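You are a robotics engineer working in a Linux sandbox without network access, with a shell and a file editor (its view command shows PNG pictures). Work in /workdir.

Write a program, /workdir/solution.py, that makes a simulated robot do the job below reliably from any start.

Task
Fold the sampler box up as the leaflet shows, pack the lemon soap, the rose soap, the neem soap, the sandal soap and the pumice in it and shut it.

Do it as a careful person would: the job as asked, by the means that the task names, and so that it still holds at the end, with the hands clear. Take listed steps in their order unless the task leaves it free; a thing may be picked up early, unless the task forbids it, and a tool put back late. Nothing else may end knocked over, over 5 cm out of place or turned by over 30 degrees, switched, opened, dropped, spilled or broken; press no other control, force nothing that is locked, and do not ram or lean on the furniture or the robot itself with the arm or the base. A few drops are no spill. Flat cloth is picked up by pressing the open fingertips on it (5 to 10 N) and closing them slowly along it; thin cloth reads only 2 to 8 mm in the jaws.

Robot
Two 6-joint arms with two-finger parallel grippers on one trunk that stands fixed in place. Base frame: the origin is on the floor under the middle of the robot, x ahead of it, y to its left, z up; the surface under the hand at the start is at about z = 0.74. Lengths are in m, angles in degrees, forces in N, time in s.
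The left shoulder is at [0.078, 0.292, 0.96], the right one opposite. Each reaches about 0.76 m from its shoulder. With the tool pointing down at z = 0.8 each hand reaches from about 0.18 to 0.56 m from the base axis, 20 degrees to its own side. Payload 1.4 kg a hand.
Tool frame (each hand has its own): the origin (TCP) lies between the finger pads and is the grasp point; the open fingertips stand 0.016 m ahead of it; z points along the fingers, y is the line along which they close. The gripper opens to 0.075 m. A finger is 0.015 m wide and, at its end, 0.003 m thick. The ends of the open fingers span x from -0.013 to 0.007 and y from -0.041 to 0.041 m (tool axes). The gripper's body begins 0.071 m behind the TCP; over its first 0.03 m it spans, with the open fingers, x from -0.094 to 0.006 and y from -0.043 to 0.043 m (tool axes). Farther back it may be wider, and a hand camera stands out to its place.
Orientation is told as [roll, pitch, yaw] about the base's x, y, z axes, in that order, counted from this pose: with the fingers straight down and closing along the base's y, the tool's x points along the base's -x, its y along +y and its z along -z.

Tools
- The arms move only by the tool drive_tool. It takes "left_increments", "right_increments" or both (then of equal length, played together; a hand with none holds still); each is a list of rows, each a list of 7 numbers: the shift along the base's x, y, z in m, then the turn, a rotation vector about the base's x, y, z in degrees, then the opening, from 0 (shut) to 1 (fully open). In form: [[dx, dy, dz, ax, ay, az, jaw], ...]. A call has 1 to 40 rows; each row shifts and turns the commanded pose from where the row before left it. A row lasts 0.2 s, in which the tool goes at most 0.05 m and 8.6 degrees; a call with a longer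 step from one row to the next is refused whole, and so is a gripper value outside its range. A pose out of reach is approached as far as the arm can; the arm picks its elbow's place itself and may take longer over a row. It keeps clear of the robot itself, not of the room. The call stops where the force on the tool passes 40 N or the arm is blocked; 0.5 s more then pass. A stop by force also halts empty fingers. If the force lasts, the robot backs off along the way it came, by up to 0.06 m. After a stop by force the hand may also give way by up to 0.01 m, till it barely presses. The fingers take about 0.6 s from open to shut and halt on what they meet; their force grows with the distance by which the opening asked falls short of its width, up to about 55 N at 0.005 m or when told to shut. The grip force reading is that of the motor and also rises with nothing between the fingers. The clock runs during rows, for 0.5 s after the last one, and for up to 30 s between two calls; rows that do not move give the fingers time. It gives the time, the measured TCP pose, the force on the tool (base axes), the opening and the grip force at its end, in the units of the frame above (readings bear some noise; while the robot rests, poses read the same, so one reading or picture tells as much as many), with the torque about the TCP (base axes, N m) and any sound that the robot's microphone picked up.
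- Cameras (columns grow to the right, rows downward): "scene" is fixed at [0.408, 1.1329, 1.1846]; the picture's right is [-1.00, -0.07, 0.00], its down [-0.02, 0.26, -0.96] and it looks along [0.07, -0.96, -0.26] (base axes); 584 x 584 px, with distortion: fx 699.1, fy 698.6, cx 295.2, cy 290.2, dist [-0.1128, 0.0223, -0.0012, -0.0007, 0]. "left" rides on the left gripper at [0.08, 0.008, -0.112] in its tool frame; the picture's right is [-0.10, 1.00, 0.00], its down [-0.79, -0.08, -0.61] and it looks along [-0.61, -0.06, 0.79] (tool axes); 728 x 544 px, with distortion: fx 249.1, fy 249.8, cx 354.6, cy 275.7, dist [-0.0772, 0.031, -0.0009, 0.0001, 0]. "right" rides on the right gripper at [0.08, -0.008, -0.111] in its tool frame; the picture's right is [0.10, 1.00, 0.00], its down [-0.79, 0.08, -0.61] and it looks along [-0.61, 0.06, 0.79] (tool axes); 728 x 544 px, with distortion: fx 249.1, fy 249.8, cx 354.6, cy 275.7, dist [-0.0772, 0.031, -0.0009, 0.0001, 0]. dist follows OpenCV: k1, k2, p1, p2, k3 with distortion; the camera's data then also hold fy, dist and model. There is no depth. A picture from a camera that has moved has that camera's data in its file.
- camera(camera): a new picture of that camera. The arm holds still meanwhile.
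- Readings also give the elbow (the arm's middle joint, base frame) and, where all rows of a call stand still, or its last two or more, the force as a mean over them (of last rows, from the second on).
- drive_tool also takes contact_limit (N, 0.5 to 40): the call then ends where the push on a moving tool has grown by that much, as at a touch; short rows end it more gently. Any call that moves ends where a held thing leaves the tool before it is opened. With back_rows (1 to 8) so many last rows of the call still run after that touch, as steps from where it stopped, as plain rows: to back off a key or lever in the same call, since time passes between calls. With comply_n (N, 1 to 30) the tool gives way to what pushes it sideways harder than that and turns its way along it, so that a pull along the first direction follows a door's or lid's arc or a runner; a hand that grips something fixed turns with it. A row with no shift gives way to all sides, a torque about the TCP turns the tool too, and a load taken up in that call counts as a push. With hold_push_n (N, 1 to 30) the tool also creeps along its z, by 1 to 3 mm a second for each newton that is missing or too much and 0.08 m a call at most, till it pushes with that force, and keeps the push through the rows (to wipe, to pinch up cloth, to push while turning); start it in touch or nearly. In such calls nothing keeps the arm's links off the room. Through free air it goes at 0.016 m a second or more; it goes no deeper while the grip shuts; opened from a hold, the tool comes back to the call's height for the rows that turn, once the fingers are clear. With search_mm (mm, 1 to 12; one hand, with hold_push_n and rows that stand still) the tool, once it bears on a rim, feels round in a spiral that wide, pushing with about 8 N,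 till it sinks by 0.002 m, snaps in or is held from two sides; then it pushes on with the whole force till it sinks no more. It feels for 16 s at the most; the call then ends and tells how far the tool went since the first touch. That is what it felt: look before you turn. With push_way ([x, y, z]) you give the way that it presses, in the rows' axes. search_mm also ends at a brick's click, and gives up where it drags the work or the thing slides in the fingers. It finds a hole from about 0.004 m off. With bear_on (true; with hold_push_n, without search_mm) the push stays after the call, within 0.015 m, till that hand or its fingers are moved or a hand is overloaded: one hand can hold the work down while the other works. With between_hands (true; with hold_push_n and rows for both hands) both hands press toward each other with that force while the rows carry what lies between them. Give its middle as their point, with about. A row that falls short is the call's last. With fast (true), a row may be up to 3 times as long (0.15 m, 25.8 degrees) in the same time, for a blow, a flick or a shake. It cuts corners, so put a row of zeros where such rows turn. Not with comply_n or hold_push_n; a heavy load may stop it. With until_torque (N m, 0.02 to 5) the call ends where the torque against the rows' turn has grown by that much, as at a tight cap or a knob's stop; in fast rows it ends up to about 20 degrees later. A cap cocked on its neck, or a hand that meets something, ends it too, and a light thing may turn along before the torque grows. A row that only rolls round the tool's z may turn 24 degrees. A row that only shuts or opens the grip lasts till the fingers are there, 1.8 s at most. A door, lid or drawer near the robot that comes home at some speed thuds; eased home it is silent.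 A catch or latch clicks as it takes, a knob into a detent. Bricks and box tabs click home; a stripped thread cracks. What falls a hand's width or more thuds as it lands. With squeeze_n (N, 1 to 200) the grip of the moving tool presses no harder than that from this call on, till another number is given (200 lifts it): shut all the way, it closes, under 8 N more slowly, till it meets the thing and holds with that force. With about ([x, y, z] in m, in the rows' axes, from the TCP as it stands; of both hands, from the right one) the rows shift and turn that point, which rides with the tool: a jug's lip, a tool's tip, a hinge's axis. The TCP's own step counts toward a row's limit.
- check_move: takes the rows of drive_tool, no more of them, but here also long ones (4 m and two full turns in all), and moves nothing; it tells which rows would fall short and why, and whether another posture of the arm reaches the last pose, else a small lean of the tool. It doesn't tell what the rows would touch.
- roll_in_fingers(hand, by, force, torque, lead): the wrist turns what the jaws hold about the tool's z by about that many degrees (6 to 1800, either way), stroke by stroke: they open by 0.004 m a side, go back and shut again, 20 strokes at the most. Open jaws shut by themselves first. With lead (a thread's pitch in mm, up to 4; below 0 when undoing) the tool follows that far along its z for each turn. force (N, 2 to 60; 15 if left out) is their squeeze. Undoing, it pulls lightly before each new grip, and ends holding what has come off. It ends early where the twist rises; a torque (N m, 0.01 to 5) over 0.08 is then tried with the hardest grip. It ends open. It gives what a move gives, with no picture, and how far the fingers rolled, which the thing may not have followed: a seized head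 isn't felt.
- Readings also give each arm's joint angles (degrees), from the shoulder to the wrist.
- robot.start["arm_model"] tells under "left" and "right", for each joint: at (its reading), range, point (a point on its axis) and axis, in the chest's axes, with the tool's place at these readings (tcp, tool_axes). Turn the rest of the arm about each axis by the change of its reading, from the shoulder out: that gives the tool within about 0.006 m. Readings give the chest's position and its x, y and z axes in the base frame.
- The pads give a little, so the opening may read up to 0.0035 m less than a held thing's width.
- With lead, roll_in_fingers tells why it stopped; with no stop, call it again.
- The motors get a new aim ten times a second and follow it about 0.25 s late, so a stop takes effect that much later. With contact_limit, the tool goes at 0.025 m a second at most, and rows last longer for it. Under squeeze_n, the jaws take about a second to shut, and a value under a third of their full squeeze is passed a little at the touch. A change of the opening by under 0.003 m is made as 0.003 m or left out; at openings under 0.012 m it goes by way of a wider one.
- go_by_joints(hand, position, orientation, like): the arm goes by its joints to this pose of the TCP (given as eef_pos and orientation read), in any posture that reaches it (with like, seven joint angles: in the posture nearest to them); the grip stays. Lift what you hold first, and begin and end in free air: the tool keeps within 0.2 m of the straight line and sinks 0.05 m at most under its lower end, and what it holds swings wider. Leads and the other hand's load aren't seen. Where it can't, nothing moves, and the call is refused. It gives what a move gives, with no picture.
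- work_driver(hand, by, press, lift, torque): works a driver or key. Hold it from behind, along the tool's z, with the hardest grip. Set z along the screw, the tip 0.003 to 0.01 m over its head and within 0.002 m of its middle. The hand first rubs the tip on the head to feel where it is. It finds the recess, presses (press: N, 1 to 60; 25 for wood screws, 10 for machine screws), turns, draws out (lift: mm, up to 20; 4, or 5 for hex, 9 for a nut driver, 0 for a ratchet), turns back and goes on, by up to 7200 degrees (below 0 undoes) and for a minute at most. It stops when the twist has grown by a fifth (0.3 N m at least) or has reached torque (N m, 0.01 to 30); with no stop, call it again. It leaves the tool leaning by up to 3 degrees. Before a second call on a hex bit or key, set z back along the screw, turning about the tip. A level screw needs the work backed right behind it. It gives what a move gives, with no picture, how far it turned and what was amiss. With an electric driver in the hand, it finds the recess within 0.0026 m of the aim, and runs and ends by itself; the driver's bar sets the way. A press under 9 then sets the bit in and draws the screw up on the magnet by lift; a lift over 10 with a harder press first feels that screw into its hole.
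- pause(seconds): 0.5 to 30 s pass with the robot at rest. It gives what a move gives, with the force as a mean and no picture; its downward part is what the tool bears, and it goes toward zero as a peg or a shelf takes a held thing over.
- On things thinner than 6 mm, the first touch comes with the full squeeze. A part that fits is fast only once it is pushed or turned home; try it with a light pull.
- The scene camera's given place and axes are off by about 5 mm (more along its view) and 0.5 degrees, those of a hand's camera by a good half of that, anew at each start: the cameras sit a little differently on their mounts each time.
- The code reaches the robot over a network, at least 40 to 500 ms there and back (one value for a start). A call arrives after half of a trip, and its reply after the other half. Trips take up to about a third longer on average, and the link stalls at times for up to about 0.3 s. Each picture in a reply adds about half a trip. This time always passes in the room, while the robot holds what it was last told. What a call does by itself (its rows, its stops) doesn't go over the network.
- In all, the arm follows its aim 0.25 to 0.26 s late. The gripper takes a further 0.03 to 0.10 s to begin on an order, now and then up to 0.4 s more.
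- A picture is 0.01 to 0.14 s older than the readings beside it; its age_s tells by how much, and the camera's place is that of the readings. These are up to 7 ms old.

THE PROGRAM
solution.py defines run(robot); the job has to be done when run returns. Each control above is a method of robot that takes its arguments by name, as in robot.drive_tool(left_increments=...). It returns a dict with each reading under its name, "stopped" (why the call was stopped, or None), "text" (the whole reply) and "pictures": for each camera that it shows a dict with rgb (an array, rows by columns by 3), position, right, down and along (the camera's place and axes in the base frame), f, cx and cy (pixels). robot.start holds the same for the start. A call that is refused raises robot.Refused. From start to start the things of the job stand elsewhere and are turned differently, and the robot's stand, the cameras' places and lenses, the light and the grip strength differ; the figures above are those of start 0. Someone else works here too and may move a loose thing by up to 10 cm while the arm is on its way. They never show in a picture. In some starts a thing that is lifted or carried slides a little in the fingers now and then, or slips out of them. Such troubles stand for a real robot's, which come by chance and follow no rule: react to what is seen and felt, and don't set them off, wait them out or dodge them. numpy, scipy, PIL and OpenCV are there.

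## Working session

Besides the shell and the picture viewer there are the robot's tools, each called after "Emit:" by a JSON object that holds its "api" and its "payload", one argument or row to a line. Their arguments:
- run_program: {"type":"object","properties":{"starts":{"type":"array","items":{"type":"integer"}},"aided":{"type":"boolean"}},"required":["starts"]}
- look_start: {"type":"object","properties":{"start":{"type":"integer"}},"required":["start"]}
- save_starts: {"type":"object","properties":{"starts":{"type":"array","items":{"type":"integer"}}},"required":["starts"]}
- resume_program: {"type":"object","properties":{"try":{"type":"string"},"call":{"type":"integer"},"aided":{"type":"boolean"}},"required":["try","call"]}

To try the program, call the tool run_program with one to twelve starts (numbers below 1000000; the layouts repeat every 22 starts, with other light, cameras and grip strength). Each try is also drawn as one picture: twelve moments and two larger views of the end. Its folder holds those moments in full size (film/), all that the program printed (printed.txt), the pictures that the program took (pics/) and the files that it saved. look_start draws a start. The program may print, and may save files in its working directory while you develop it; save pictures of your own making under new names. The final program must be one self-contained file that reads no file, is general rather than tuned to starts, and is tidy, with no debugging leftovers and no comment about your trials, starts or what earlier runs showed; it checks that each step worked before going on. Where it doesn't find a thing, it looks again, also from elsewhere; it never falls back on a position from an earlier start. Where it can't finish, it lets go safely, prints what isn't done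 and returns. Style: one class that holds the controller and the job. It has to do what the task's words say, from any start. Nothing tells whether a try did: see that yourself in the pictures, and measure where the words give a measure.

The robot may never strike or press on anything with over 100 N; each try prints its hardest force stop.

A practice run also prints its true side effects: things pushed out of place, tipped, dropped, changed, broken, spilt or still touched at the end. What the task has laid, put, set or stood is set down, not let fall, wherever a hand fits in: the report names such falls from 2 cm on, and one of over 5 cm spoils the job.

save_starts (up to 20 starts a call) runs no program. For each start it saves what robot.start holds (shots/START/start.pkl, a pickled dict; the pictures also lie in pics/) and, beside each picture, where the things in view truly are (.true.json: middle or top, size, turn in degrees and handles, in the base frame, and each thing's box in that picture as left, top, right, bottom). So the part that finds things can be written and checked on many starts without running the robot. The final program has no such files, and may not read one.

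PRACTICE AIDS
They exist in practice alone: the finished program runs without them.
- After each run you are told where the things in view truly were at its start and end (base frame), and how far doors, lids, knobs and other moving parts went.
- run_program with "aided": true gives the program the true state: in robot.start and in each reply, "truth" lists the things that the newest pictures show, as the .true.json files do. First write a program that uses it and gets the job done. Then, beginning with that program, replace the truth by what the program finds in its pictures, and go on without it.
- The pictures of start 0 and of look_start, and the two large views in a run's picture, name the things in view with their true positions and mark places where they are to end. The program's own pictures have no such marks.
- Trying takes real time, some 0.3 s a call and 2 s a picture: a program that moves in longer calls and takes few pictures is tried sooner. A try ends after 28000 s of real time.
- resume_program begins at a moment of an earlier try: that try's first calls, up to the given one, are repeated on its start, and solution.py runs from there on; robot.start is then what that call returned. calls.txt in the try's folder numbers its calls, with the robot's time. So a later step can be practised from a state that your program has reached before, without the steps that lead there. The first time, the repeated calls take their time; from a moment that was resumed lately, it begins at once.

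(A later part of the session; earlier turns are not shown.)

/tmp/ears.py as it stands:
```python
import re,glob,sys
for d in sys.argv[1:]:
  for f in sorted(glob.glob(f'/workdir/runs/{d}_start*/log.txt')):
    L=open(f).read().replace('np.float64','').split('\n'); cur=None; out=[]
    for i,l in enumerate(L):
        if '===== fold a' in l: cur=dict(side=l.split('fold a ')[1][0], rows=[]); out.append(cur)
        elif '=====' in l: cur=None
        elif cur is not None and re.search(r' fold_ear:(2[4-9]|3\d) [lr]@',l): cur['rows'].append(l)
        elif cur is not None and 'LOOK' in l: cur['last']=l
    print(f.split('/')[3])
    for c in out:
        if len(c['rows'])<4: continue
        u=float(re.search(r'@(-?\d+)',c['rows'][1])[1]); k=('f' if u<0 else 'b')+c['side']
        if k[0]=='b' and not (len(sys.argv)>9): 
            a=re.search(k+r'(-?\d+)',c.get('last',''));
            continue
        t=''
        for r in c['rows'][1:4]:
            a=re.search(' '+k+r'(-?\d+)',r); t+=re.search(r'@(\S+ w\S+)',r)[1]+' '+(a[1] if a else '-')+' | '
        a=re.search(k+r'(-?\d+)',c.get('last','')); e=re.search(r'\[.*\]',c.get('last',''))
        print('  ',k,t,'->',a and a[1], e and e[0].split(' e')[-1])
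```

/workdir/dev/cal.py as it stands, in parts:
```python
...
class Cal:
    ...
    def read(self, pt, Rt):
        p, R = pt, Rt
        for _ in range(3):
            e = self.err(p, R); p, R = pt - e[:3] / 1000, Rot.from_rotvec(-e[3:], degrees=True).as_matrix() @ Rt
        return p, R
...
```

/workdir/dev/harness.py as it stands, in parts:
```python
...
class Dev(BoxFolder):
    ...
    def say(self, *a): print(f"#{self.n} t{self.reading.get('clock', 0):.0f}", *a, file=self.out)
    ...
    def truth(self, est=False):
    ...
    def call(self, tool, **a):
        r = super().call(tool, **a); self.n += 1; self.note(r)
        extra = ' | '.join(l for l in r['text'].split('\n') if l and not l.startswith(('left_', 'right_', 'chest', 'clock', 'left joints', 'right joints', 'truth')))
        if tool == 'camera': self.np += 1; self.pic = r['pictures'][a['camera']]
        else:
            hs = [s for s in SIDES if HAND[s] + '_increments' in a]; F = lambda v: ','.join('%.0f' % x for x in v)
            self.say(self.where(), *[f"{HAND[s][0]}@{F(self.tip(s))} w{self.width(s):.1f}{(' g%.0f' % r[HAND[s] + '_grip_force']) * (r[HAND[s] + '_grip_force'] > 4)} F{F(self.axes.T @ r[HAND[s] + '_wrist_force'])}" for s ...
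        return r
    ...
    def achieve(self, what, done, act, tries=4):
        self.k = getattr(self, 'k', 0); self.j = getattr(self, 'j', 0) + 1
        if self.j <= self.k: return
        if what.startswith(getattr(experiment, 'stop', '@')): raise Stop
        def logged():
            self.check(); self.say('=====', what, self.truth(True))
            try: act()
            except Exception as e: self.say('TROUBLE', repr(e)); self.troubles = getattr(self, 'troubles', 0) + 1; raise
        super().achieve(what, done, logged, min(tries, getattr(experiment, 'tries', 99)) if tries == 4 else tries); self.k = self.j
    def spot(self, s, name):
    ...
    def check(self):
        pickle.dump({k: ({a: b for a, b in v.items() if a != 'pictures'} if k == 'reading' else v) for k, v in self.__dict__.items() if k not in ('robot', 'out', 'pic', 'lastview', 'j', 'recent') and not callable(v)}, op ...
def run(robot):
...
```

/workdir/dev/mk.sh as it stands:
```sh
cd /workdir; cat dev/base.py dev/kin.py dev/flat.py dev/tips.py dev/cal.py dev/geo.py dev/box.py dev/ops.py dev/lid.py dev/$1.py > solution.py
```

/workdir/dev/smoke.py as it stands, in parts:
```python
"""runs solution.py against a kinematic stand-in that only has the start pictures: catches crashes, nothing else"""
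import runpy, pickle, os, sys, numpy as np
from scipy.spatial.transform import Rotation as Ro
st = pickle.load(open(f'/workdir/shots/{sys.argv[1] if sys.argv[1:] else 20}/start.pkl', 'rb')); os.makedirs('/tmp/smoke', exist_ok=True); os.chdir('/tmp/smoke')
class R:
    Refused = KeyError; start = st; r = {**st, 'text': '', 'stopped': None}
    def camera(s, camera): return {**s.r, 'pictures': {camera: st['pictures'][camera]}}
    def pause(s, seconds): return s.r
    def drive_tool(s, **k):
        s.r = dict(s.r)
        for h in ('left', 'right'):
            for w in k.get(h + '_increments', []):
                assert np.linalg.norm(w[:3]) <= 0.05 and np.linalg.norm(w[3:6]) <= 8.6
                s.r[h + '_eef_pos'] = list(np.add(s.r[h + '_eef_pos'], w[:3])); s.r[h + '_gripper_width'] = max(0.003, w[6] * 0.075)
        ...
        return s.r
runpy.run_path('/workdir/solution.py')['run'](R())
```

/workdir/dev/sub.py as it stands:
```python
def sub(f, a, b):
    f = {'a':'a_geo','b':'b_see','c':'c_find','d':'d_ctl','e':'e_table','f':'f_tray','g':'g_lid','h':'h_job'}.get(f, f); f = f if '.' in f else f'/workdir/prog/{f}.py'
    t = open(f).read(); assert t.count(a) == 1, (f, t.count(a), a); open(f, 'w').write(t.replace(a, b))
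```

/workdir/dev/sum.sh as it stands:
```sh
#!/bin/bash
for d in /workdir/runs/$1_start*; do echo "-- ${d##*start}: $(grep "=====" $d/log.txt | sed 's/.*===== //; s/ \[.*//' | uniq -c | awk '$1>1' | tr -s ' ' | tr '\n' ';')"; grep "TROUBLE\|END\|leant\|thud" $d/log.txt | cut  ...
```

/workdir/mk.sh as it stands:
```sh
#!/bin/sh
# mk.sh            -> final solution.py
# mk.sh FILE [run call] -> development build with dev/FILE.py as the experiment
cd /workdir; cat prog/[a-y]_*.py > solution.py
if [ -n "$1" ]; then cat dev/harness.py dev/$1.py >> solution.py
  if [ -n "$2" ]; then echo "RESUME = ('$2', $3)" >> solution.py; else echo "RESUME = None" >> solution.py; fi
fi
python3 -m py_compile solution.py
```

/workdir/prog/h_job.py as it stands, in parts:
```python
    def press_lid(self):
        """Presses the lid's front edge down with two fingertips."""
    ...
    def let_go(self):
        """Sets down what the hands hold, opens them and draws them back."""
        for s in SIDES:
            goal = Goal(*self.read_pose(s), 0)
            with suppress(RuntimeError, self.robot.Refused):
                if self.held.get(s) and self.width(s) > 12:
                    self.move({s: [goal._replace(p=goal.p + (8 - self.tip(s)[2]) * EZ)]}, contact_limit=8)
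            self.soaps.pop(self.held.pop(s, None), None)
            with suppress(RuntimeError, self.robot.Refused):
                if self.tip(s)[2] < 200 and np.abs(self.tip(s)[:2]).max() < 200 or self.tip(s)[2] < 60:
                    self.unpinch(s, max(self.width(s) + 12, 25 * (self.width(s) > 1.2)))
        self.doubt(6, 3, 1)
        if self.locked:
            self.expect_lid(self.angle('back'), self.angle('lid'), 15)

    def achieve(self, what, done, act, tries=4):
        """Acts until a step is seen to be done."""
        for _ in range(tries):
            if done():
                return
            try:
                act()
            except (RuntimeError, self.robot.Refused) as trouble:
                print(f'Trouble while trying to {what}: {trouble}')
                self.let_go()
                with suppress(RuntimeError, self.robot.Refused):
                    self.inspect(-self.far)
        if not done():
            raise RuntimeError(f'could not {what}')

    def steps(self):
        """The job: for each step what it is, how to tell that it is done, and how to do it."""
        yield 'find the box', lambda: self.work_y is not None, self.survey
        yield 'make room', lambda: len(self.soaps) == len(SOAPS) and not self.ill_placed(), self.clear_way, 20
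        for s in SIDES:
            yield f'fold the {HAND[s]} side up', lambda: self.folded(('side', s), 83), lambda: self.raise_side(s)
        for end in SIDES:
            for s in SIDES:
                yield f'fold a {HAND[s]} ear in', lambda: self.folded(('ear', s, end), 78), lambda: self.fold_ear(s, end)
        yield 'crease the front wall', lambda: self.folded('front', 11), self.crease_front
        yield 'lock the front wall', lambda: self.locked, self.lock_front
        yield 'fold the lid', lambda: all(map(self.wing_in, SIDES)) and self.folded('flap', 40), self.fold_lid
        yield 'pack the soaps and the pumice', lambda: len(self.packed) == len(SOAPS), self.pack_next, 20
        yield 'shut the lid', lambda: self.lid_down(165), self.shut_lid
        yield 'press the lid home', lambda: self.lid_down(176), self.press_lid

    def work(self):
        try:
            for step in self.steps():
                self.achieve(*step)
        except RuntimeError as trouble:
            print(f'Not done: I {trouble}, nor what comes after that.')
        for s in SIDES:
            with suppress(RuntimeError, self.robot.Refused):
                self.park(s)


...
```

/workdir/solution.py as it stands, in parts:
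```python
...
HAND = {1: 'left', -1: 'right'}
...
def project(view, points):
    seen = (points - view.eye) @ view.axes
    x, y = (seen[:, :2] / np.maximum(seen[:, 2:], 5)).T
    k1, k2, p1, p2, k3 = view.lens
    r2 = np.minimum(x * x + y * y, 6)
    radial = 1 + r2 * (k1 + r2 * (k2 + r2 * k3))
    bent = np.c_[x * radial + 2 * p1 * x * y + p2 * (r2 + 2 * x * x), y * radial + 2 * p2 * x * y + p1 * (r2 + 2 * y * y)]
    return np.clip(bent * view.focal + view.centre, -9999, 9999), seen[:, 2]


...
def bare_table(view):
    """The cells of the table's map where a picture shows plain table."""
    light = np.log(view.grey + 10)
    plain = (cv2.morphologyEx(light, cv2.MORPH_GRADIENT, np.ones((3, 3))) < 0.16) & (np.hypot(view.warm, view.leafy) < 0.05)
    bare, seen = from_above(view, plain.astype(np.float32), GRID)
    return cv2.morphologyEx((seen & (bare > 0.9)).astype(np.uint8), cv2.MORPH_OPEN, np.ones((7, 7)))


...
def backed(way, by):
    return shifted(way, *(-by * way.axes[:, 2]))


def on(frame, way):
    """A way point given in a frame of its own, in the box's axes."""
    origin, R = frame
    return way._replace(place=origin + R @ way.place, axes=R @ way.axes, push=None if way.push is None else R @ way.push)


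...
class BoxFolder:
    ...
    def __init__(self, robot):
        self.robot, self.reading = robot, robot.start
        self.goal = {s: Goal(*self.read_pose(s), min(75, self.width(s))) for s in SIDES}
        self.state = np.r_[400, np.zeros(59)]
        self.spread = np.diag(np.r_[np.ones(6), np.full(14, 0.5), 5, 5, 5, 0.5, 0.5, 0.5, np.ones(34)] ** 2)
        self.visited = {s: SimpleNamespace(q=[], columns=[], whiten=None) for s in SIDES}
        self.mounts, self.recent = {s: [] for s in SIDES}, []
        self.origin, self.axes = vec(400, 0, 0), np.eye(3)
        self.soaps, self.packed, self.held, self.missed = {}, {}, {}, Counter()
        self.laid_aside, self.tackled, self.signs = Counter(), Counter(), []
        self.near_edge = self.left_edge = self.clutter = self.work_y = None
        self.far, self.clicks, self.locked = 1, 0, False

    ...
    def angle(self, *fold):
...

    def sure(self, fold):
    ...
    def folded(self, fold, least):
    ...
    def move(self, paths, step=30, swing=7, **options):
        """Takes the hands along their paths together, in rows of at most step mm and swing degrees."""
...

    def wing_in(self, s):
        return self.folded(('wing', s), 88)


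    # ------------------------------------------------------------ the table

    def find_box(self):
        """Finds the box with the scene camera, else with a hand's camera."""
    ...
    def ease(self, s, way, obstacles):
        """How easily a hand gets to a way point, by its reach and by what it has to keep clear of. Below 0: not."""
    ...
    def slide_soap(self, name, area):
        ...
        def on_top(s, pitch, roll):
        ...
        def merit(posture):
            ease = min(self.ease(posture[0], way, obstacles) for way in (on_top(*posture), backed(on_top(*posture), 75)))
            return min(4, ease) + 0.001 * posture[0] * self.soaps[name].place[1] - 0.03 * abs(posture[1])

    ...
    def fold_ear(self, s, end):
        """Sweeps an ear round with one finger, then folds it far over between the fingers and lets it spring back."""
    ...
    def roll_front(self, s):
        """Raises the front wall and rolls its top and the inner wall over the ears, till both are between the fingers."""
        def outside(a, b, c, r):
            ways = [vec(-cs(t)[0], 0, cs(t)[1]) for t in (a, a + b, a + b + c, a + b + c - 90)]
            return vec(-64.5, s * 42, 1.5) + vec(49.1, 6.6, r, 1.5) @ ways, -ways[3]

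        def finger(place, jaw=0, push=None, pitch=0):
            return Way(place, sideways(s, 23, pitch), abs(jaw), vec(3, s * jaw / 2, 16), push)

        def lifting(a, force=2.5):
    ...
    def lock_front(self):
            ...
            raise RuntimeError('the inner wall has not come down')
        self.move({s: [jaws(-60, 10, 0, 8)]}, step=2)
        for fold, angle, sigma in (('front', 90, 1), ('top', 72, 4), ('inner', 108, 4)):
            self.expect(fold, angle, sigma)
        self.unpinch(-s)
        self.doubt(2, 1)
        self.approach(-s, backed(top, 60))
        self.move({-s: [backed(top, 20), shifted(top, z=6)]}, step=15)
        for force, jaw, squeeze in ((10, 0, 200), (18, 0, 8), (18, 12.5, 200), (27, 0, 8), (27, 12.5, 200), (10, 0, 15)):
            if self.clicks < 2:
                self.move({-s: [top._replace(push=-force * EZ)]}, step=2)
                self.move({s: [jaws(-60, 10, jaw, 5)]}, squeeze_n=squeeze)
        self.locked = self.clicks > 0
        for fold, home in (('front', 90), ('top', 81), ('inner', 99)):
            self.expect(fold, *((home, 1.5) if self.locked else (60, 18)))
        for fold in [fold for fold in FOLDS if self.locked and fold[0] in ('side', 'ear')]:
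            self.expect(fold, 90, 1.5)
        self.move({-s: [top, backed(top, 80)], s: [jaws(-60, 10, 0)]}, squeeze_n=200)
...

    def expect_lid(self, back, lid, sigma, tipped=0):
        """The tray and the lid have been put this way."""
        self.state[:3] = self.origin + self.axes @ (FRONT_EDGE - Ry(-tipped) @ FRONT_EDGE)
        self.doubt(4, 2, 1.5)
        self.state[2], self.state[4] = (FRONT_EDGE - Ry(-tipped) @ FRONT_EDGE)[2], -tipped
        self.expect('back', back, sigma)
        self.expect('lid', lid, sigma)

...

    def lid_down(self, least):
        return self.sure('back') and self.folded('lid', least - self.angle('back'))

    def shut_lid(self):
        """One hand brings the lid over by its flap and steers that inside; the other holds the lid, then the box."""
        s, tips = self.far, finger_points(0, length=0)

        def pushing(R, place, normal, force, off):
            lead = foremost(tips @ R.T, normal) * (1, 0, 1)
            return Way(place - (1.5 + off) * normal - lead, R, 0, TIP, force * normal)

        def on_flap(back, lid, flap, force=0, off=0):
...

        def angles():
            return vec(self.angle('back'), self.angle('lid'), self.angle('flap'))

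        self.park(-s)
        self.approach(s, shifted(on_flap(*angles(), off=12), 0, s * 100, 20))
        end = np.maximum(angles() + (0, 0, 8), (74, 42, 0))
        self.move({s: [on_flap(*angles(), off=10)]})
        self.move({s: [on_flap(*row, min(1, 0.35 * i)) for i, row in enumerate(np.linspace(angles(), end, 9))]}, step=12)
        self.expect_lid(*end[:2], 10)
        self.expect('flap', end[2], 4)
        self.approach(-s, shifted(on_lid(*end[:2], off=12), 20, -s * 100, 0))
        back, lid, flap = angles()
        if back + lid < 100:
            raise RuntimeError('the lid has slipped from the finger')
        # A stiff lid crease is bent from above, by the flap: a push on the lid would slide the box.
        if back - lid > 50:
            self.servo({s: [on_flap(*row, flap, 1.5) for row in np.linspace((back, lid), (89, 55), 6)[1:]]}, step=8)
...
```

```bash
cd /workdir && python3 - <<'E'
exec(open('/workdir/dev/sub.py').read())
sub('b',"""    bent = np.c_[x * radial + 2 * p1 * x * y + p2 * (r2 + 2 * x * x), y * radial + 2 * p2 * x * y + p1 * (r2 + 2 * y * y)]
""","""    bent = np.c_[x * radial + 2 * p1 * x * y + p2 * (r2 + 2 * x * x),
                 y * radial + 2 * p2 * x * y + p1 * (r2 + 2 * y * y)]
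""")
sub('c',"""    plain = (cv2.morphologyEx(light, cv2.MORPH_GRADIENT, np.ones((3, 3))) < 0.16) & (np.hypot(view.warm, view.leafy) < 0.05)
""","""    even = cv2.morphologyEx(light, cv2.MORPH_GRADIENT, np.ones((3, 3))) < 0.16
    plain = even & (np.hypot(view.warm, view.leafy) < 0.05)
""")
sub('d',"""    return way._replace(place=origin + R @ way.place, axes=R @ way.axes, push=None if way.push is None else R @ way.push)
""","""    push = None if way.push is None else R @ way.push
    return way._replace(place=origin + R @ way.place, axes=R @ way.axes, push=push)
""")
sub('d',"""
    def wing_in(self, s):
        return self.folded(('wing', s), 88)
""","")
sub('g',"""    def expect_lid(self""","""    def wing_in(self, s):
        return self.folded(('wing', s), 88)

    def lid_down(self, least):
        return self.sure('back') and self.folded('lid', least - self.angle('back'))

    def expect_lid(self""")
sub('g',"""    def lid_down(self, least):
        return self.sure('back') and self.folded('lid', least - self.angle('back'))

    def shut_lid""","    def shut_lid")
sub('e',"""            ease = min(self.ease(posture[0], way, obstacles) for way in (on_top(*posture), backed(on_top(*posture), 75)))
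""","""            ease = min(self.ease(posture[0], backed(on_top(*posture), by), obstacles) for by in (0, 75))
""")
sub('f',"Raises the front wall and rolls its top and the inner wall over the ears, till both are between the fingers.","Raises the front wall and rolls its top and the inner wall over the ears, in between the fingers.")
sub('f',"""        for force, jaw, squeeze in ((10, 0, 200), (18, 0, 8), (18, 12.5, 200), (27, 0, 8), (27, 12.5, 200), (10, 0, 15)):
""","""        pushes = (10, 0, 200), (18, 0, 8), (18, 12.5, 200), (27, 0, 8), (27, 12.5, 200), (10, 0, 15)
        for force, jaw, squeeze in pushes:
""")
sub('g',"""        self.move({s: [on_flap(*row, min(1, 0.35 * i)) for i, row in enumerate(np.linspace(angles(), end, 9))]}, step=12)
""","""        rows = np.linspace(angles(), end, 9)
        self.move({s: [on_flap(*row, min(1, 0.35 * i)) for i, row in enumerate(rows)]}, step=12)
""")
sub('h',"""                yield f'fold a {HAND[s]} ear in', lambda: self.folded(('ear', s, end), 78), lambda: self.fold_ear(s, end)
""","""                yield (f"fold the {HAND[s]} {'back' if end > 0 else 'front'} ear in",
                       lambda: self.folded(('ear', s, end), 78), lambda: self.fold_ear(s, end))
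""")
sub('h',"""        try:
            for step in self.steps():
                self.achieve(*step)
        except RuntimeError as trouble:
            print(f'Not done: I {trouble}, nor what comes after that.')
""","""        steps = self.steps()
        for step in steps:
            if not self.achieve(*step):
                print('Not done:', '; '.join(what for what, *_ in (step, *steps)))
""")
sub('h',"""        \"\"\"Acts until a step is seen to be done.\"\"\"
        for _ in range(tries):
            if done():
                return
""","""        \"\"\"Acts until a step is seen to be done, and tells whether it is.\"\"\"
        for _ in range(tries):
            if done():
                return True
""")
sub('h',"""        if not done():
            raise RuntimeError(f'could not {what}')
""","""        return done()
""")
t=open('/workdir/prog/h_job.py').read().replace("suppress(RuntimeError, self.robot.Refused)","suppress(*self.mishaps)").replace("except (RuntimeError, self.robot.Refused)","except self.mishaps")
open('/workdir/prog/h_job.py','w').write(t)
sub('d',"""        self.robot, self.reading = robot, robot.start
""","""        self.robot, self.reading = robot, robot.start
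        self.mishaps = RuntimeError, ValueError, KeyError, robot.Refused
""")
t=open('/workdir/dev/harness.py').read()
t=t.replace("if self.j <= self.k: return\n","if self.j <= self.k: return True\n").replace("super().achieve(what, done, logged, min(tries, getattr(experiment, 'tries', 99)) if tries == 4 else tries); self.k = self.j","ok = super().achieve(what, done, logged, min(tries, getattr(experiment, 'tries', 99)) if tries == 4 else tries); self.k = self.j if ok else self.k; return ok")
t=t.replace("if k not in ('robot', 'out',","if k not in ('robot', 'mishaps', 'out',").replace("self.say('TROUBLE', repr(e));","self.say('TROUBLE', repr(e), '' if isinstance(e, RuntimeError) else traceback.format_exc());")
open('/workdir/dev/harness.py','w').write(t)
E
sed -i 's/===== fold a/===== fold the/; ' /tmp/ears.py
cat > dev/x2.py <<'E'
def experiment(D):
    D.work()
    D.say('===== forced press', D.truth(True)); D.call('camera', camera='scene'); D.say('truth', D.truth())
    D.press_lid(); D.call('camera', camera='scene'); D.say('truth', D.truth())
experiment.tries = 4
E
sh mk.sh && awk 'length>120' solution.py; sh mk.sh x2 && python3 dev/smoke.py 3 2>&1 | tail -2; cat prog/h_job.py; grep -n "Refused" dev/*.py | cut -c1-120
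```

```text
Trouble while trying to fold the left side up: the box does not slide to its place
Not done: fold the left side up; fold the right side up; fold the left back ear in; fold the right back ear in; fold the left front ear in; fold the right front ear in; crease the front wall; lock the front wall; fold the lid; pack the soaps and the pumice; shut the lid; press the lid home
    def press_lid(self):
        """Presses the lid's front edge down with two fingertips."""
        s, way = -self.far, Way(vec(-35, 0, 49), upright(), 60)
        self.park(-s)
        self.approach(s, shifted(way, z=90))
        self.expect('lid', 92, 6)
        self.move({s: [shifted(way, z=30), shifted(way, z=10), way._replace(push=-3 * EZ)]}, step=6)
        self.pause(3)
        self.move({s: [shifted(way, z=12)]}, step=3)
        self.rise(s, 80)
        self.inspect(s)

    # ------------------------------------------------------------ the job

    def let_go(self):
        """Sets down what the hands hold, opens them and draws them back."""
        for s in SIDES:
            goal = Goal(*self.read_pose(s), 0)
            with suppress(*self.mishaps):
                if self.held.get(s) and self.width(s) > 12:
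                    self.move({s: [goal._replace(p=goal.p + (8 - self.tip(s)[2]) * EZ)]}, contact_limit=8)
            self.soaps.pop(self.held.pop(s, None), None)
            with suppress(*self.mishaps):
                if self.tip(s)[2] < 200 and np.abs(self.tip(s)[:2]).max() < 200 or self.tip(s)[2] < 60:
                    self.unpinch(s, max(self.width(s) + 12, 25 * (self.width(s) > 1.2)))
        self.doubt(6, 3, 1)
        if self.locked:
            self.expect_lid(self.angle('back'), self.angle('lid'), 15)

    def achieve(self, what, done, act, tries=4):
        """Acts until a step is seen to be done, and tells whether it is."""
        for _ in range(tries):
            if done():
                return True
            try:
                act()
            except self.mishaps as trouble:
                print(f'Trouble while trying to {what}: {trouble}')
                self.let_go()
                with suppress(*self.mishaps):
                    self.inspect(-self.far)
        return done()

    def steps(self):
        """The job: for each step what it is, how to tell that it is done, and how to do it."""
        yield 'find the box', lambda: self.work_y is not None, self.survey
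        yield 'make room', lambda: len(self.soaps) == len(SOAPS) and not self.ill_placed(), self.clear_way, 20
        for s in SIDES:
            yield f'fold the {HAND[s]} side up', lambda: self.folded(('side', s), 83), lambda: self.raise_side(s)
        for end in SIDES:
            for s in SIDES:
                yield (f"fold the {HAND[s]} {'back' if end > 0 else 'front'} ear in",
                       lambda: self.folded(('ear', s, end), 78), lambda: self.fold_ear(s, end))
        yield 'crease the front wall', lambda: self.folded('front', 11), self.crease_front
        yield 'lock the front wall', lambda: self.locked, self.lock_front
        yield 'fold the lid', lambda: all(map(self.wing_in, SIDES)) and self.folded('flap', 40), self.fold_lid
        yield 'pack the soaps and the pumice', lambda: len(self.packed) == len(SOAPS), self.pack_next, 20
        yield 'shut the lid', lambda: self.lid_down(165), self.shut_lid
        yield 'press the lid home', lambda: self.lid_down(176), self.press_lid

    def work(self):
        steps = self.steps()
        for step in steps:
            if not self.achieve(*step):
                print('Not done:', '; '.join(what for what, *_ in (step, *steps)))
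        for s in SIDES:
            with suppress(*self.mishaps):
                self.park(s)


def run(robot):
    BoxFolder(robot).work()
dev/smoke.py:6:    Refused = KeyError; start = st; r = {**st, 'text': '', 'stopped': None}
```

```bash
cd /workdir && python3 - <<'E'
exec(open('/workdir/dev/sub.py').read())
sub('h',"""(step, *steps)))
""","""(step, *steps)))
                break
""")
E
sh mk.sh x2
```

```text
(no output)
```

Emit:
{"api": "run_program", "payload": {
  "starts": [26,35,36,30],
  "aided": true
}}

```text
start 26: the program ran to its end; ended at 812 s after 432 calls; force stops 0; side effects: none; picture: runs/107_start26/film.png
truly, at the start (base frame, m): sampler box middle [0.455, 0.081, 0.741], turned -98.0 degrees; lemon soap middle [0.325, 0.27, 0.749], turned 145.0 degrees; sampler box inside top [0.456, 0.081, 0.743], turned -98.0 degrees; rose soap middle [0.357, -0.201, 0.749], turned 89.0 degrees; neem soap middle [0.517, 0.283, 0.749], turned 54.0 degrees; sandal soap middle [0.569, -0.116, 0.749], turned -131.0 degrees; pumice middle [0.61, 0.264, 0.749], turned -76.0 degrees; sampler box right front ear middle [0.35, -0.011, 0.741], turned to -0.0 degrees (shut 90.0, open 0.0); sampler box inner wall middle [0.312, 0.101, 0.741], turned to -0.0 degrees (shut 90.0, open 0.0); sampler box wall top middle [0.339, 0.097, 0.741], turned to -0.0 degrees (shut 90.0, open 0.0); sampler box front wall middle [0.366, 0.093, 0.741], turned to -0.0 degrees (shut 90.0, open 0.0); sampler box right side middle [0.44, -0.024, 0.741], turned to -0.0 degrees (shut 90.0, open 0.0); sampler box left front ear middle [0.38, 0.199, 0.741], turned to -0.0 degrees (shut 90.0, open 0.0); sampler box right back ear middle [0.528, -0.036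, 0.741], turned to 0.0 degrees (shut 90.0, open 0.0); sampler box left side middle [0.47, 0.186, 0.741], turned to -0.0 degrees (shut 90.0, open 0.0); sampler box back wall middle [0.543, 0.069, 0.741], turned to -0.0 degrees (shut 90.0, open 0.0)
truly, at the end (base frame, m): sampler box lid middle [0.361, 0.04, 0.788], turned to 94.4 degrees (shut 90.0, open 0.0); sampler box wall top middle [0.292, 0.04, 0.791], turned to 82.5 degrees (shut 90.0, open 0.0); sampler box left lid wing middle [0.358, 0.114, 0.77], turned to 99.9 degrees (shut 90.0, open 0.0); sampler box left side middle [0.353, 0.121, 0.766], turned to 90.4 degrees (shut 90.0, open 0.0); sampler box lid flap middle [0.3, 0.04, 0.766], turned to 85.3 degrees (shut 90.0, open 0.0); sampler box inner wall middle [0.296, 0.04, 0.767], turned to 96.6 degrees (shut 90.0, open 0.0); sampler box front wall middle [0.289, 0.04, 0.766], turned to 89.5 degrees (shut 90.0, open 0.0); sampler box left back ear middle [0.415, 0.094, 0.766], turned to 89.5 degrees (shut 90.0, open 0.0); sampler box back wall middle [0.419, 0.04, 0.766], turned to 87.6 degrees (shut 90.0, open 0.0); sampler box right side middle [0.354, -0.042, 0.766], turned to 90.0 degrees (shut 90.0, open 0.0); red tray middle [0.402, -0.38, 0.754], turned -90.0 degrees; bristle head middle [0.565, -0.325, 0.758], turned -90.0 degrees; drip dish middle [0.575, -0.43, 0.756], turned -90.0 degrees; drain grid middle [0.635, -0.245, 0.748], turned -90.0 degrees; soap chamber middle [0.655, -0.34, 0.759], turned -90.0 degrees; push cap middle [0.665, -0.425, 0.75], turned -90.0 degrees
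truly, parts that move: sampler box right front ear turns from 90 (shut) to 0 (open) degrees: -0 at the start, -61.8 to 151.6 on the way, 89.6 at the end; sampler box inner wall turns from 90 (shut) to 0 (open) degrees: -0 at the start, -0.1 to 109.5 on the way, 96.6 at the end; sampler box wall top turns from 90 (shut) to 0 (open) degrees: -0 at the start, -0.3 to 97.8 on the way, 82.5 at the end; sampler box front wall turns from 90 (shut) to 0 (open) degrees: -0 at the start, -0.1 to 90.5 on the way, 89.5 at the end; sampler box right side turns from 90 (shut) to 0 (open) degrees: -0 at the start, -0 to 155.6 on the way, 90 at the end; sampler box left front ear turns from 90 (shut) to 0 (open) degrees: -0 at the start, -38.7 to 151.9 on the way, 89.6 at the end; sampler box right back ear turns from 90 (shut) to 0 (open) degrees: 0 at the start, -58.8 to 155.9 on the way, 89.4 at the end; sampler box left side turns from 90 (shut) to 0 (open) degrees: -0 at the start, -0 to 149.3 on the way, 90.4 at the end

start 35: the program ran to its end; ended at 780 s after 410 calls; force stops 0; side effects: none; picture: runs/107_start35/film.png
truly, at the start (base frame, m): sampler box middle [0.439, 0.144, 0.741], turned -85.0 degrees; lemon soap middle [0.32, 0.323, 0.749], turned 29.0 degrees; sampler box inside top [0.441, 0.145, 0.743], turned -85.0 degrees; rose soap middle [0.293, -0.192, 0.749], turned 52.0 degrees; neem soap middle [0.453, 0.348, 0.749], turned -125.0 degrees; sandal soap middle [0.485, -0.145, 0.749], turned 99.0 degrees; pumice middle [0.592, 0.326, 0.749], turned -49.0 degrees; sampler box right front ear middle [0.358, 0.031, 0.741], turned to -0.0 degrees (shut 90.0, open 0.0); sampler box left front ear middle [0.34, 0.243, 0.741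], turned to -0.0 degrees (shut 90.0, open 0.0); sampler box left side middle [0.43, 0.25, 0.741], turned to -0.0 degrees (shut 90.0, open 0.0); sampler box inner wall middle [0.295, 0.132, 0.741], turned to 0.0 degrees (shut 90.0, open 0.0); sampler box wall top middle [0.322, 0.135, 0.741], turned to -0.0 degrees (shut 90.0, open 0.0); sampler box front wall middle [0.35, 0.137, 0.741], turned to -0.0 degrees (shut 90.0, open 0.0); sampler box right side middle [0.448, 0.039, 0.741], turned to -0.0 degrees (shut 90.0, open 0.0); sampler box left back ear middle [0.519, 0.257, 0.741], turned to 0.0 degrees (shut 90.0, open 0.0); sampler box back wall middle [0.528, 0.152, 0.741], turned to -0.0 degrees (shut 90.0, open 0.0)
truly, at the end (base frame, m): sampler box lid middle [0.382, 0.054, 0.787], turned to 95.4 degrees (shut 90.0, open 0.0); sampler box wall top middle [0.314, 0.059, 0.791], turned to 81.1 degrees (shut 90.0, open 0.0); sampler box left lid wing middle [0.386, 0.128, 0.769], turned to 99.6 degrees (shut 90.0, open 0.0); sampler box left side middle [0.382, 0.136, 0.766], turned to 90.1 degrees (shut 90.0, open 0.0); sampler box inner wall middle [0.318, 0.059, 0.767], turned to 97.9 degrees (shut 90.0, open 0.0); sampler box lid flap middle [0.322, 0.059, 0.764], turned to 84.3 degrees (shut 90.0, open 0.0); sampler box left back ear middle [0.441, 0.104, 0.766], turned to 89.5 degrees (shut 90.0, open 0.0); sampler box front wall middle [0.311, 0.06, 0.766], turned to 89.5 degrees (shut 90.0, open 0.0); sampler box back wall middle [0.441, 0.05, 0.766], turned to 87.7 degrees (shut 90.0, open 0.0); sampler box right side middle [0.369, -0.027, 0.766], turned to 89.8 degrees (shut 90.0, open 0.0); red tray middle [0.352, -0.38, 0.754], turned -90.0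 degrees; bristle head middle [0.515, -0.325, 0.758], turned -90.0 degrees; drain grid middle [0.585, -0.245, 0.748], turned -90.0 degrees; drip dish middle [0.525, -0.43, 0.756], turned -90.0 degrees; soap chamber middle [0.605, -0.34, 0.759], turned -90.0 degrees; push cap middle [0.615, -0.425, 0.75], turned -90.0 degrees
truly, parts that move: sampler box right front ear turns from 90 (shut) to 0 (open) degrees: -0 at the start, -40.4 to 149.2 on the way, 89.6 at the end; sampler box left front ear turns from 90 (shut) to 0 (open) degrees: -0 at the start, -57.2 to 153.3 on the way, 89.6 at the end; sampler box left side turns from 90 (shut) to 0 (open) degrees: -0 at the start, -0 to 154.3 on the way, 90.1 at the end; sampler box inner wall turns from 90 (shut) to 0 (open) degrees: 0 at the start, -0.5 to 110.5 on the way, 97.9 at the end; sampler box wall top turns from 90 (shut) to 0 (open) degrees: -0 at the start, -0.7 to 97.9 on the way, 81.1 at the end; sampler box front wall turns from 90 (shut) to 0 (open) degrees: -0 at the start, -0 to 90.5 on the way, 89.5 at the end; sampler box right side turns from 90 (shut) to 0 (open) degrees: -0 at the start, -0 to 149.7 on the way, 89.8 at the end; sampler box left back ear turns from 90 (shut) to 0 (open) degrees: 0 at the start, -57.2 to 155.1 on the way, 89.5 at the end

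start 36: the program ran to its end; ended at 1018 s after 469 calls; force stops 0; side effects: none; picture: runs/107_start36/film.png
truly, at the start (base frame, m): sampler box middle [0.453, -0.155, 0.741], turned -100.0 degrees; lemon soap middle [0.709, 0.011, 0.749], turned 147.0 degrees; sampler box inside top [0.454, -0.155, 0.743], turned -100.0 degrees; rose soap middle [0.427, -0.352, 0.749], turned 37.0 degrees; neem soap middle [0.569, 0.017, 0.749], turned -59.0 degrees; sandal soap middle [0.524, -0.386, 0.749], turned 147.0 degrees; pumice middle [0.384, 0.109, 0.749], turned 50.0 degrees; sampler box right front ear middle [0.345, -0.244, 0.741], turned to -0.0 degrees (shut 90.0, open 0.0); sampler box wall top middle [0.337, -0.135, 0.741], turned to -0.0 degrees (shut 90.0, open 0.0); sampler box inner wall middle [0.31, -0.13, 0.741], turned to -0.0 degrees (shut 90.0, open 0.0); sampler box front wall middle [0.365, -0.139, 0.741], turned to -0.0 degrees (shut 90.0, open 0.0); sampler box right side middle [0.435, -0.259, 0.741], turned to -0.0 degrees (shut 90.0, open 0.0); sampler box right back ear middle [0.522, -0.274, 0.741], turned to 0.0 degrees (shut 90.0, open 0.0); sampler box left front ear middle [0.382, -0.035, 0.741], turned to -0.0 degrees (shut 90.0, open 0.0); sampler box back wall middle [0.541, -0.17, 0.741], turned to -0.0 degrees (shut 90.0, open 0.0); sampler box left side middle [0.471, -0.05, 0.741], turned to -0.0 degrees (shut 90.0, open 0.0)
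truly, at the end (base frame, m): sampler box lid middle [0.357, -0.089, 0.789], turned to 94.2 degrees (shut 90.0, open 0.0); sampler box wall top middle [0.289, -0.086, 0.791], turned to 81.7 degrees (shut 90.0, open 0.0); sampler box right lid wing middle [0.352, -0.162, 0.771], turned to 100.2 degrees (shut 90.0, open 0.0); sampler box right side middle [0.347, -0.17, 0.766], turned to 89.6 degrees (shut 90.0, open 0.0); sampler box lid flap middle [0.297, -0.086, 0.767], turned to 85.6 degrees (shut 90.0, open 0.0); sampler box inner wall middle [0.293, -0.086, 0.767], turned to 97.4 degrees (shut 90.0, open 0.0); sampler box right back ear middle [0.41, -0.145, 0.766], turned to 89.4 degrees (shut 90.0, open 0.0); sampler box front wall middle [0.286, -0.086, 0.766], turned to 89.5 degrees (shut 90.0, open 0.0); sampler box back wall middle [0.416, -0.091, 0.766], turned to 87.6 degrees (shut 90.0, open 0.0); sampler box left lid wing middle [0.358, -0.015, 0.771], turned to 100.0 degrees (shut 90.0, open 0.0); sampler box left side middle [0.353, -0.007, 0.766], turned to 90.1 degrees (shut 90.0, open 0.0); drain grid middle [0.635, -0.445, 0.748], turned -90.0 degrees
truly, parts that move: sampler box right front ear turns from 90 (shut) to 0 (open) degrees: -0 at the start, -46.8 to 148.3 on the way, 89.6 at the end; sampler box wall top turns from 90 (shut) to 0 (open) degrees: -0 at the start, -0 to 97.3 on the way, 81.7 at the end; sampler box inner wall turns from 90 (shut) to 0 (open) degrees: -0 at the start, -0 to 105.5 on the way, 97.4 at the end; sampler box front wall turns from 90 (shut) to 0 (open) degrees: -0 at the start, -0.1 to 90.5 on the way, 89.5 at the end; sampler box right side turns from 90 (shut) to 0 (open) degrees: -0 at the start, -0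 to 151.3 on the way, 89.6 at the end; sampler box right back ear turns from 90 (shut) to 0 (open) degrees: 0 at the start, -46.7 to 157.1 on the way, 89.4 at the end; sampler box left front ear turns from 90 (shut) to 0 (open) degrees: -0 at the start, -49 to 150.4 on the way, 89.6 at the end; sampler box back wall turns from 90 (shut) to 0 (open) degrees: -0 at the start, -0.7 to 90.5 on the way, 87.6 at the end

start 30: the program ran to its end; ended at 840 s after 410 calls; force stops 0; side effects: none; picture: runs/107_start30/film.png
truly, at the start (base frame, m): sampler box middle [0.45, 0.046, 0.741], turned -65.0 degrees; lemon soap middle [0.341, 0.297, 0.749], turned -92.0 degrees; sampler box inside top [0.451, 0.047, 0.743], turned -65.0 degrees; rose soap middle [0.458, -0.2, 0.749], turned -68.0 degrees; neem soap middle [0.516, 0.28, 0.749], turned -5.0 degrees; sandal soap middle [0.363, -0.239, 0.749], turned -76.0 degrees; pumice middle [0.412, 0.248, 0.749], turned 156.0 degrees; sampler box left side middle [0.405, 0.143, 0.741], turned to -0.0 degrees (shut 90.0, open 0.0); sampler box left back ear middle [0.485, 0.18, 0.741], turned to 0.0 degrees (shut 90.0, open 0.0); sampler box left front ear middle [0.323, 0.104, 0.741], turned to -0.0 degrees (shut 90.0, open 0.0); sampler box inner wall middle [0.319, -0.015, 0.741], turned to -0.0 degrees (shut 90.0, open 0.0); sampler box wall top middle [0.344, -0.003, 0.741], turned to -0.0 degrees (shut 90.0, open 0.0); sampler box front wall middle [0.369, 0.009, 0.741], turned to -0.0 degrees (shut 90.0, open 0.0); sampler box left lid wing middle [0.569, 0.207, 0.741], turned to 0.0 degrees (shut 90.0, open 0.0); sampler box back wall middle [0.531, 0.084, 0.741], turned to -0.0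 degrees (shut 90.0, open 0.0); sampler box right front ear middle [0.413, -0.088, 0.741], turned to -0.0 degrees (shut 90.0, open 0.0)
truly, at the end (base frame, m): sampler box middle [0.367, 0.033, 0.741], turned -86.0 degrees; sampler box lid middle [0.374, 0.034, 0.788], turned to 95.1 degrees (shut 90.0, open 0.0); sampler box wall top middle [0.306, 0.029, 0.791], turned to 86.1 degrees (shut 90.0, open 0.0); sampler box left lid wing middle [0.367, 0.107, 0.77], turned to 100.1 degrees (shut 90.0, open 0.0); sampler box left side middle [0.362, 0.114, 0.766], turned to 91.0 degrees (shut 90.0, open 0.0); sampler box lid flap middle [0.314, 0.029, 0.765], turned to 84.6 degrees (shut 90.0, open 0.0); sampler box inner wall middle [0.31, 0.029, 0.767], turned to 93.1 degrees (shut 90.0, open 0.0); sampler box front wall middle [0.302, 0.029, 0.766], turned to 89.4 degrees (shut 90.0, open 0.0); sampler box back wall middle [0.433, 0.037, 0.766], turned to 87.6 degrees (shut 90.0, open 0.0); sampler box right side middle [0.373, -0.048, 0.766], turned to 89.9 degrees (shut 90.0, open 0.0); red tray middle [0.402, -0.43, 0.754], turned -90.0 degrees; bristle head middle [0.565, -0.375, 0.758], turned -90.0 degrees; drain grid middle [0.635, -0.295, 0.748], turned -90.0 degrees; drip dish middle [0.575, -0.48, 0.756], turned -90.0 degrees; soap chamber middle [0.655, -0.39, 0.759], turned -90.0 degrees
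truly, parts that move: sampler box left side turns from 90 (shut) to 0 (open) degrees: -0 at the start, -0 to 151.9 on the way, 91 at the end; sampler box left back ear turns from 90 (shut) to 0 (open) degrees: 0 at the start, -48.8 to 153.9 on the way, 89.5 at the end; sampler box left front ear turns from 90 (shut) to 0 (open) degrees: -0 at the start, -48.8 to 149.6 on the way, 89.6 at the end; sampler box inner wall turns from 90 (shut) to 0 (open) degrees: -0 at the start, -0 to 111.5 on the way, 93.1 at the end; sampler box wall top turns from 90 (shut) to 0 (open) degrees: -0 at the start, -0 to 97.5 on the way, 86.1 at the end; sampler box front wall turns from 90 (shut) to 0 (open) degrees: -0 at the start, -0.1 to 90 on the way, 89.4 at the end; sampler box left lid wing turns from 90 (shut) to 0 (open) degrees: 0 at the start, -0.1 to 172 on the way, 100.1 at the end; sampler box back wall turns from 90 (shut) to 0 (open) degrees: -0 at the start, -0.8 to 90.5 on the way, 87.6 at the end
```

```bash
cd /workdir; dev/sum.sh 107; for s in 26 35 36 30; do awk '/forced press/{p=1} p' runs/107_start$s/log.txt | grep -v "park\|approach:2\|inspect:4" | cut -d' ' -f3- | cut -c1-130; done
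```

```text
-- 26:  8 pack the soaps and the pumice;
#432 t811 END [353,40,0 e-0,+3,+0.4] B88 L94(89) P85(71) wl100 wr100
-- 30:  5 pack the soaps and the pumice;
#410 t838 END [367,33,4 e-2,+3,+0.1] B88 L95(88) P85(72) wl100 wr100
-- 35:  5 pack the soaps and the pumice;
#410 t779 END [375,55,-4 e-5,-6,-0.3] B88 L95(89) P84(73) wl100 wr100
-- 36:  3 make room; 6 pack the soaps and the pumice;
#469 t1016 END [350,-88,-2 e-5,+4,-0.4] B88 L94(89) P86(72) wl100 wr100
===== forced press [353,40,0 e-1,+4,+0.7] B87~ L92~ P87~(54) wl100 wr100
truth [353,40,0] L92 P87 wl100 wr100
approach:4<press_lid:4 LOOK left ok 187/187 s3 0.3s [353,40,0 e-1,+4,+0.5] B87 L92 P87(71) wl100~ wr100
press_lid:6 l@-38,-3,50 w60.0 F-2,-0,1 [353,40,0] B88 L94 P86 wr100 
press_lid:7 [353,40,0] B88 L94 P85 wr100 
press_lid:8 l@-38,-3,60 w59.8 F0,-0,0 [353,40,0] B88 L94 P85 wr100 
press_lid:9 l@-39,-2,141 w59.8 F-1,-0,-0 [353,40,0] B88 L94 P85 wr100 
inspect:5<press_lid:10 LOOK left ok 239/244 s28 1.1s [353,40,0 e-0,+3,+0.4] B88 L94(89) P85(71) wl100 wr100
truth [353,40,0] B88 L94 P85 wl100 wr100
END [353,40,0 e-0,+3,+0.4] B88 L94(89) P85(71) wl100 wr100
===== forced press [375,55,-4 e-6,-6,-0.1] B88~ L93~(89) P86~(57) wl100 wr100
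truth [375,55,-4] P86 wl100 wr100
approach:4<press_lid:4 LOOK left ok 186/187 s3 0.2s [375,55,-4 e-5,-6,-0.3] B88 L93(89) P86(73) wl100 wr100
press_lid:6 l@-34,-1,47 w59.8 F1,-0,2 [375,55,-4] B88 L95 P84 wl100 wr100 
press_lid:7 [375,55,-4] B88 L95 P84 wl100 wr100 
press_lid:8 l@-35,-2,58 w59.9 F-1,0,-0 [375,55,-4] B88 L95 P84 wl100 wr100 
press_lid:9 l@-36,-3,137 w59.9 F-1,0,-1 [375,55,-4] B88 L95 P84 wl100 wr100 
inspect:5<press_lid:10 LOOK left ok 226/232 s28 1.0s [375,55,-4 e-5,-6,-0.3] B88 L95(89) P84(73) wl100 wr100
truth [375,55,-4] B88 L95 P84 wl100 wr100
END [375,55,-4 e-5,-6,-0.3] B88 L95(89) P84(73) wl100 wr100
===== forced press [350,-88,-2 e-5,+4,-0.8] B87~(91) L92~(88) P87~(52) wl100 wr100
truth [350,-88,-2] B87 L92 P87 wl100 wr100
approach:4<press_lid:4 LOOK right ok 185/186 s6 0.2s [350,-88,-2 e-5,+4,-0.5] B87 L92(88) P87(72) wl100 wr100
press_lid:6 r@-37,-1,49 w59.7 F1,-1,0 [350,-88,-2] B88 L94 P86 wl100 wr100 
press_lid:7 [350,-88,-2] B88 L94 P86 wl100 wr100 
press_lid:8 r@-37,0,61 w59.7 F0,0,-1 [350,-88,-2] B88 L94 P86 wl100 wr100 
press_lid:9 r@-39,-0,142 w59.7 F-0,0,-1 [350,-88,-2] B88 L94 P86 wl100 wr100 
inspect:5<press_lid:10 LOOK right ok 223/233 s28 1.0s [350,-88,-2 e-5,+4,-0.4] B88 L94(89) P86(72) wl100 wr100
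truth [350,-88,-2] B88 L94 P86 wl100 wr100
END [350,-88,-2 e-5,+4,-0.4] B88 L94(89) P86(72) wl100 wr100
===== forced press [367,33,4 e-3,+3,+0.3] B87~ L92~ P88~(56) wl100 wr100
truth [367,33,4] P88 wl100 wr100
approach:4<press_lid:4 LOOK left ok 185/185 s2 0.3s [367,33,4 e-3,+3,+0.1] B87 L92 P88(72) wl100 wr100
press_lid:6 l@-36,1,47 w59.9 F-0,0,2 [367,33,4] B88 L95 P85 wl100 wr100 
press_lid:7 [367,33,4] B88 L95 P85 wl100 wr100 
press_lid:8 l@-35,0,57 w59.9 F1,-0,-0 [367,33,4] B88 L95 P85 wl100 wr100 
press_lid:9 l@-36,1,138 w59.9 F-1,1,0 [367,33,4] B88 L95 P85 wl100 wr100 
inspect:5<press_lid:10 LOOK left ok 220/231 s29 1.0s [367,33,4 e-2,+3,+0.1] B88 L95(88) P85(72) wl100 wr100
truth [367,33,4] B88 L95 P85 wl100 wr100
END [367,33,4 e-2,+3,+0.1] B88 L95(88) P85(72) wl100 wr100
```

```bash
cd /workdir && cat mk.sh && sh mk.sh && wc -l solution.py && python3 -c "import ast;ast.parse(open('solution.py').read())" && grep -n "open(\|truth\|pickle\|imwrite\|harness" solution.py | head -20; tail -30 solution.py
```

```text
#!/bin/sh
# mk.sh            -> final solution.py
# mk.sh FILE [run call] -> development build with dev/FILE.py as the experiment
cd /workdir; cat prog/[a-y]_*.py > solution.py
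if [ -n "$1" ]; then cat dev/harness.py dev/$1.py >> solution.py
  if [ -n "$2" ]; then echo "RESUME = ('$2', $3)" >> solution.py; else echo "RESUME = None" >> solution.py; fi
fi
python3 -m py_compile solution.py
2007 solution.py
    def steps(self):
        """The job: for each step what it is, how to tell that it is done, and how to do it."""
        yield 'find the box', lambda: self.work_y is not None, self.survey
        yield 'make room', lambda: len(self.soaps) == len(SOAPS) and not self.ill_placed(), self.clear_way, 20
        for s in SIDES:
            yield f'fold the {HAND[s]} side up', lambda: self.folded(('side', s), 83), lambda: self.raise_side(s)
        for end in SIDES:
            for s in SIDES:
                yield (f"fold the {HAND[s]} {'back' if end > 0 else 'front'} ear in",
                       lambda: self.folded(('ear', s, end), 78), lambda: self.fold_ear(s, end))
        yield 'crease the front wall', lambda: self.folded('front', 11), self.crease_front
        yield 'lock the front wall', lambda: self.locked, self.lock_front
        yield 'fold the lid', lambda: all(map(self.wing_in, SIDES)) and self.folded('flap', 40), self.fold_lid
        yield 'pack the soaps and the pumice', lambda: len(self.packed) == len(SOAPS), self.pack_next, 20
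        yield 'shut the lid', lambda: self.lid_down(165), self.shut_lid
        yield 'press the lid home', lambda: self.lid_down(176), self.press_lid

    def work(self):
        steps = self.steps()
        for step in steps:
            if not self.achieve(*step):
                print('Not done:', '; '.join(what for what, *_ in (step, *steps)))
                break
        for s in SIDES:
            with suppress(*self.mishaps):
                self.park(s)


def run(robot):
    BoxFolder(robot).work()
```

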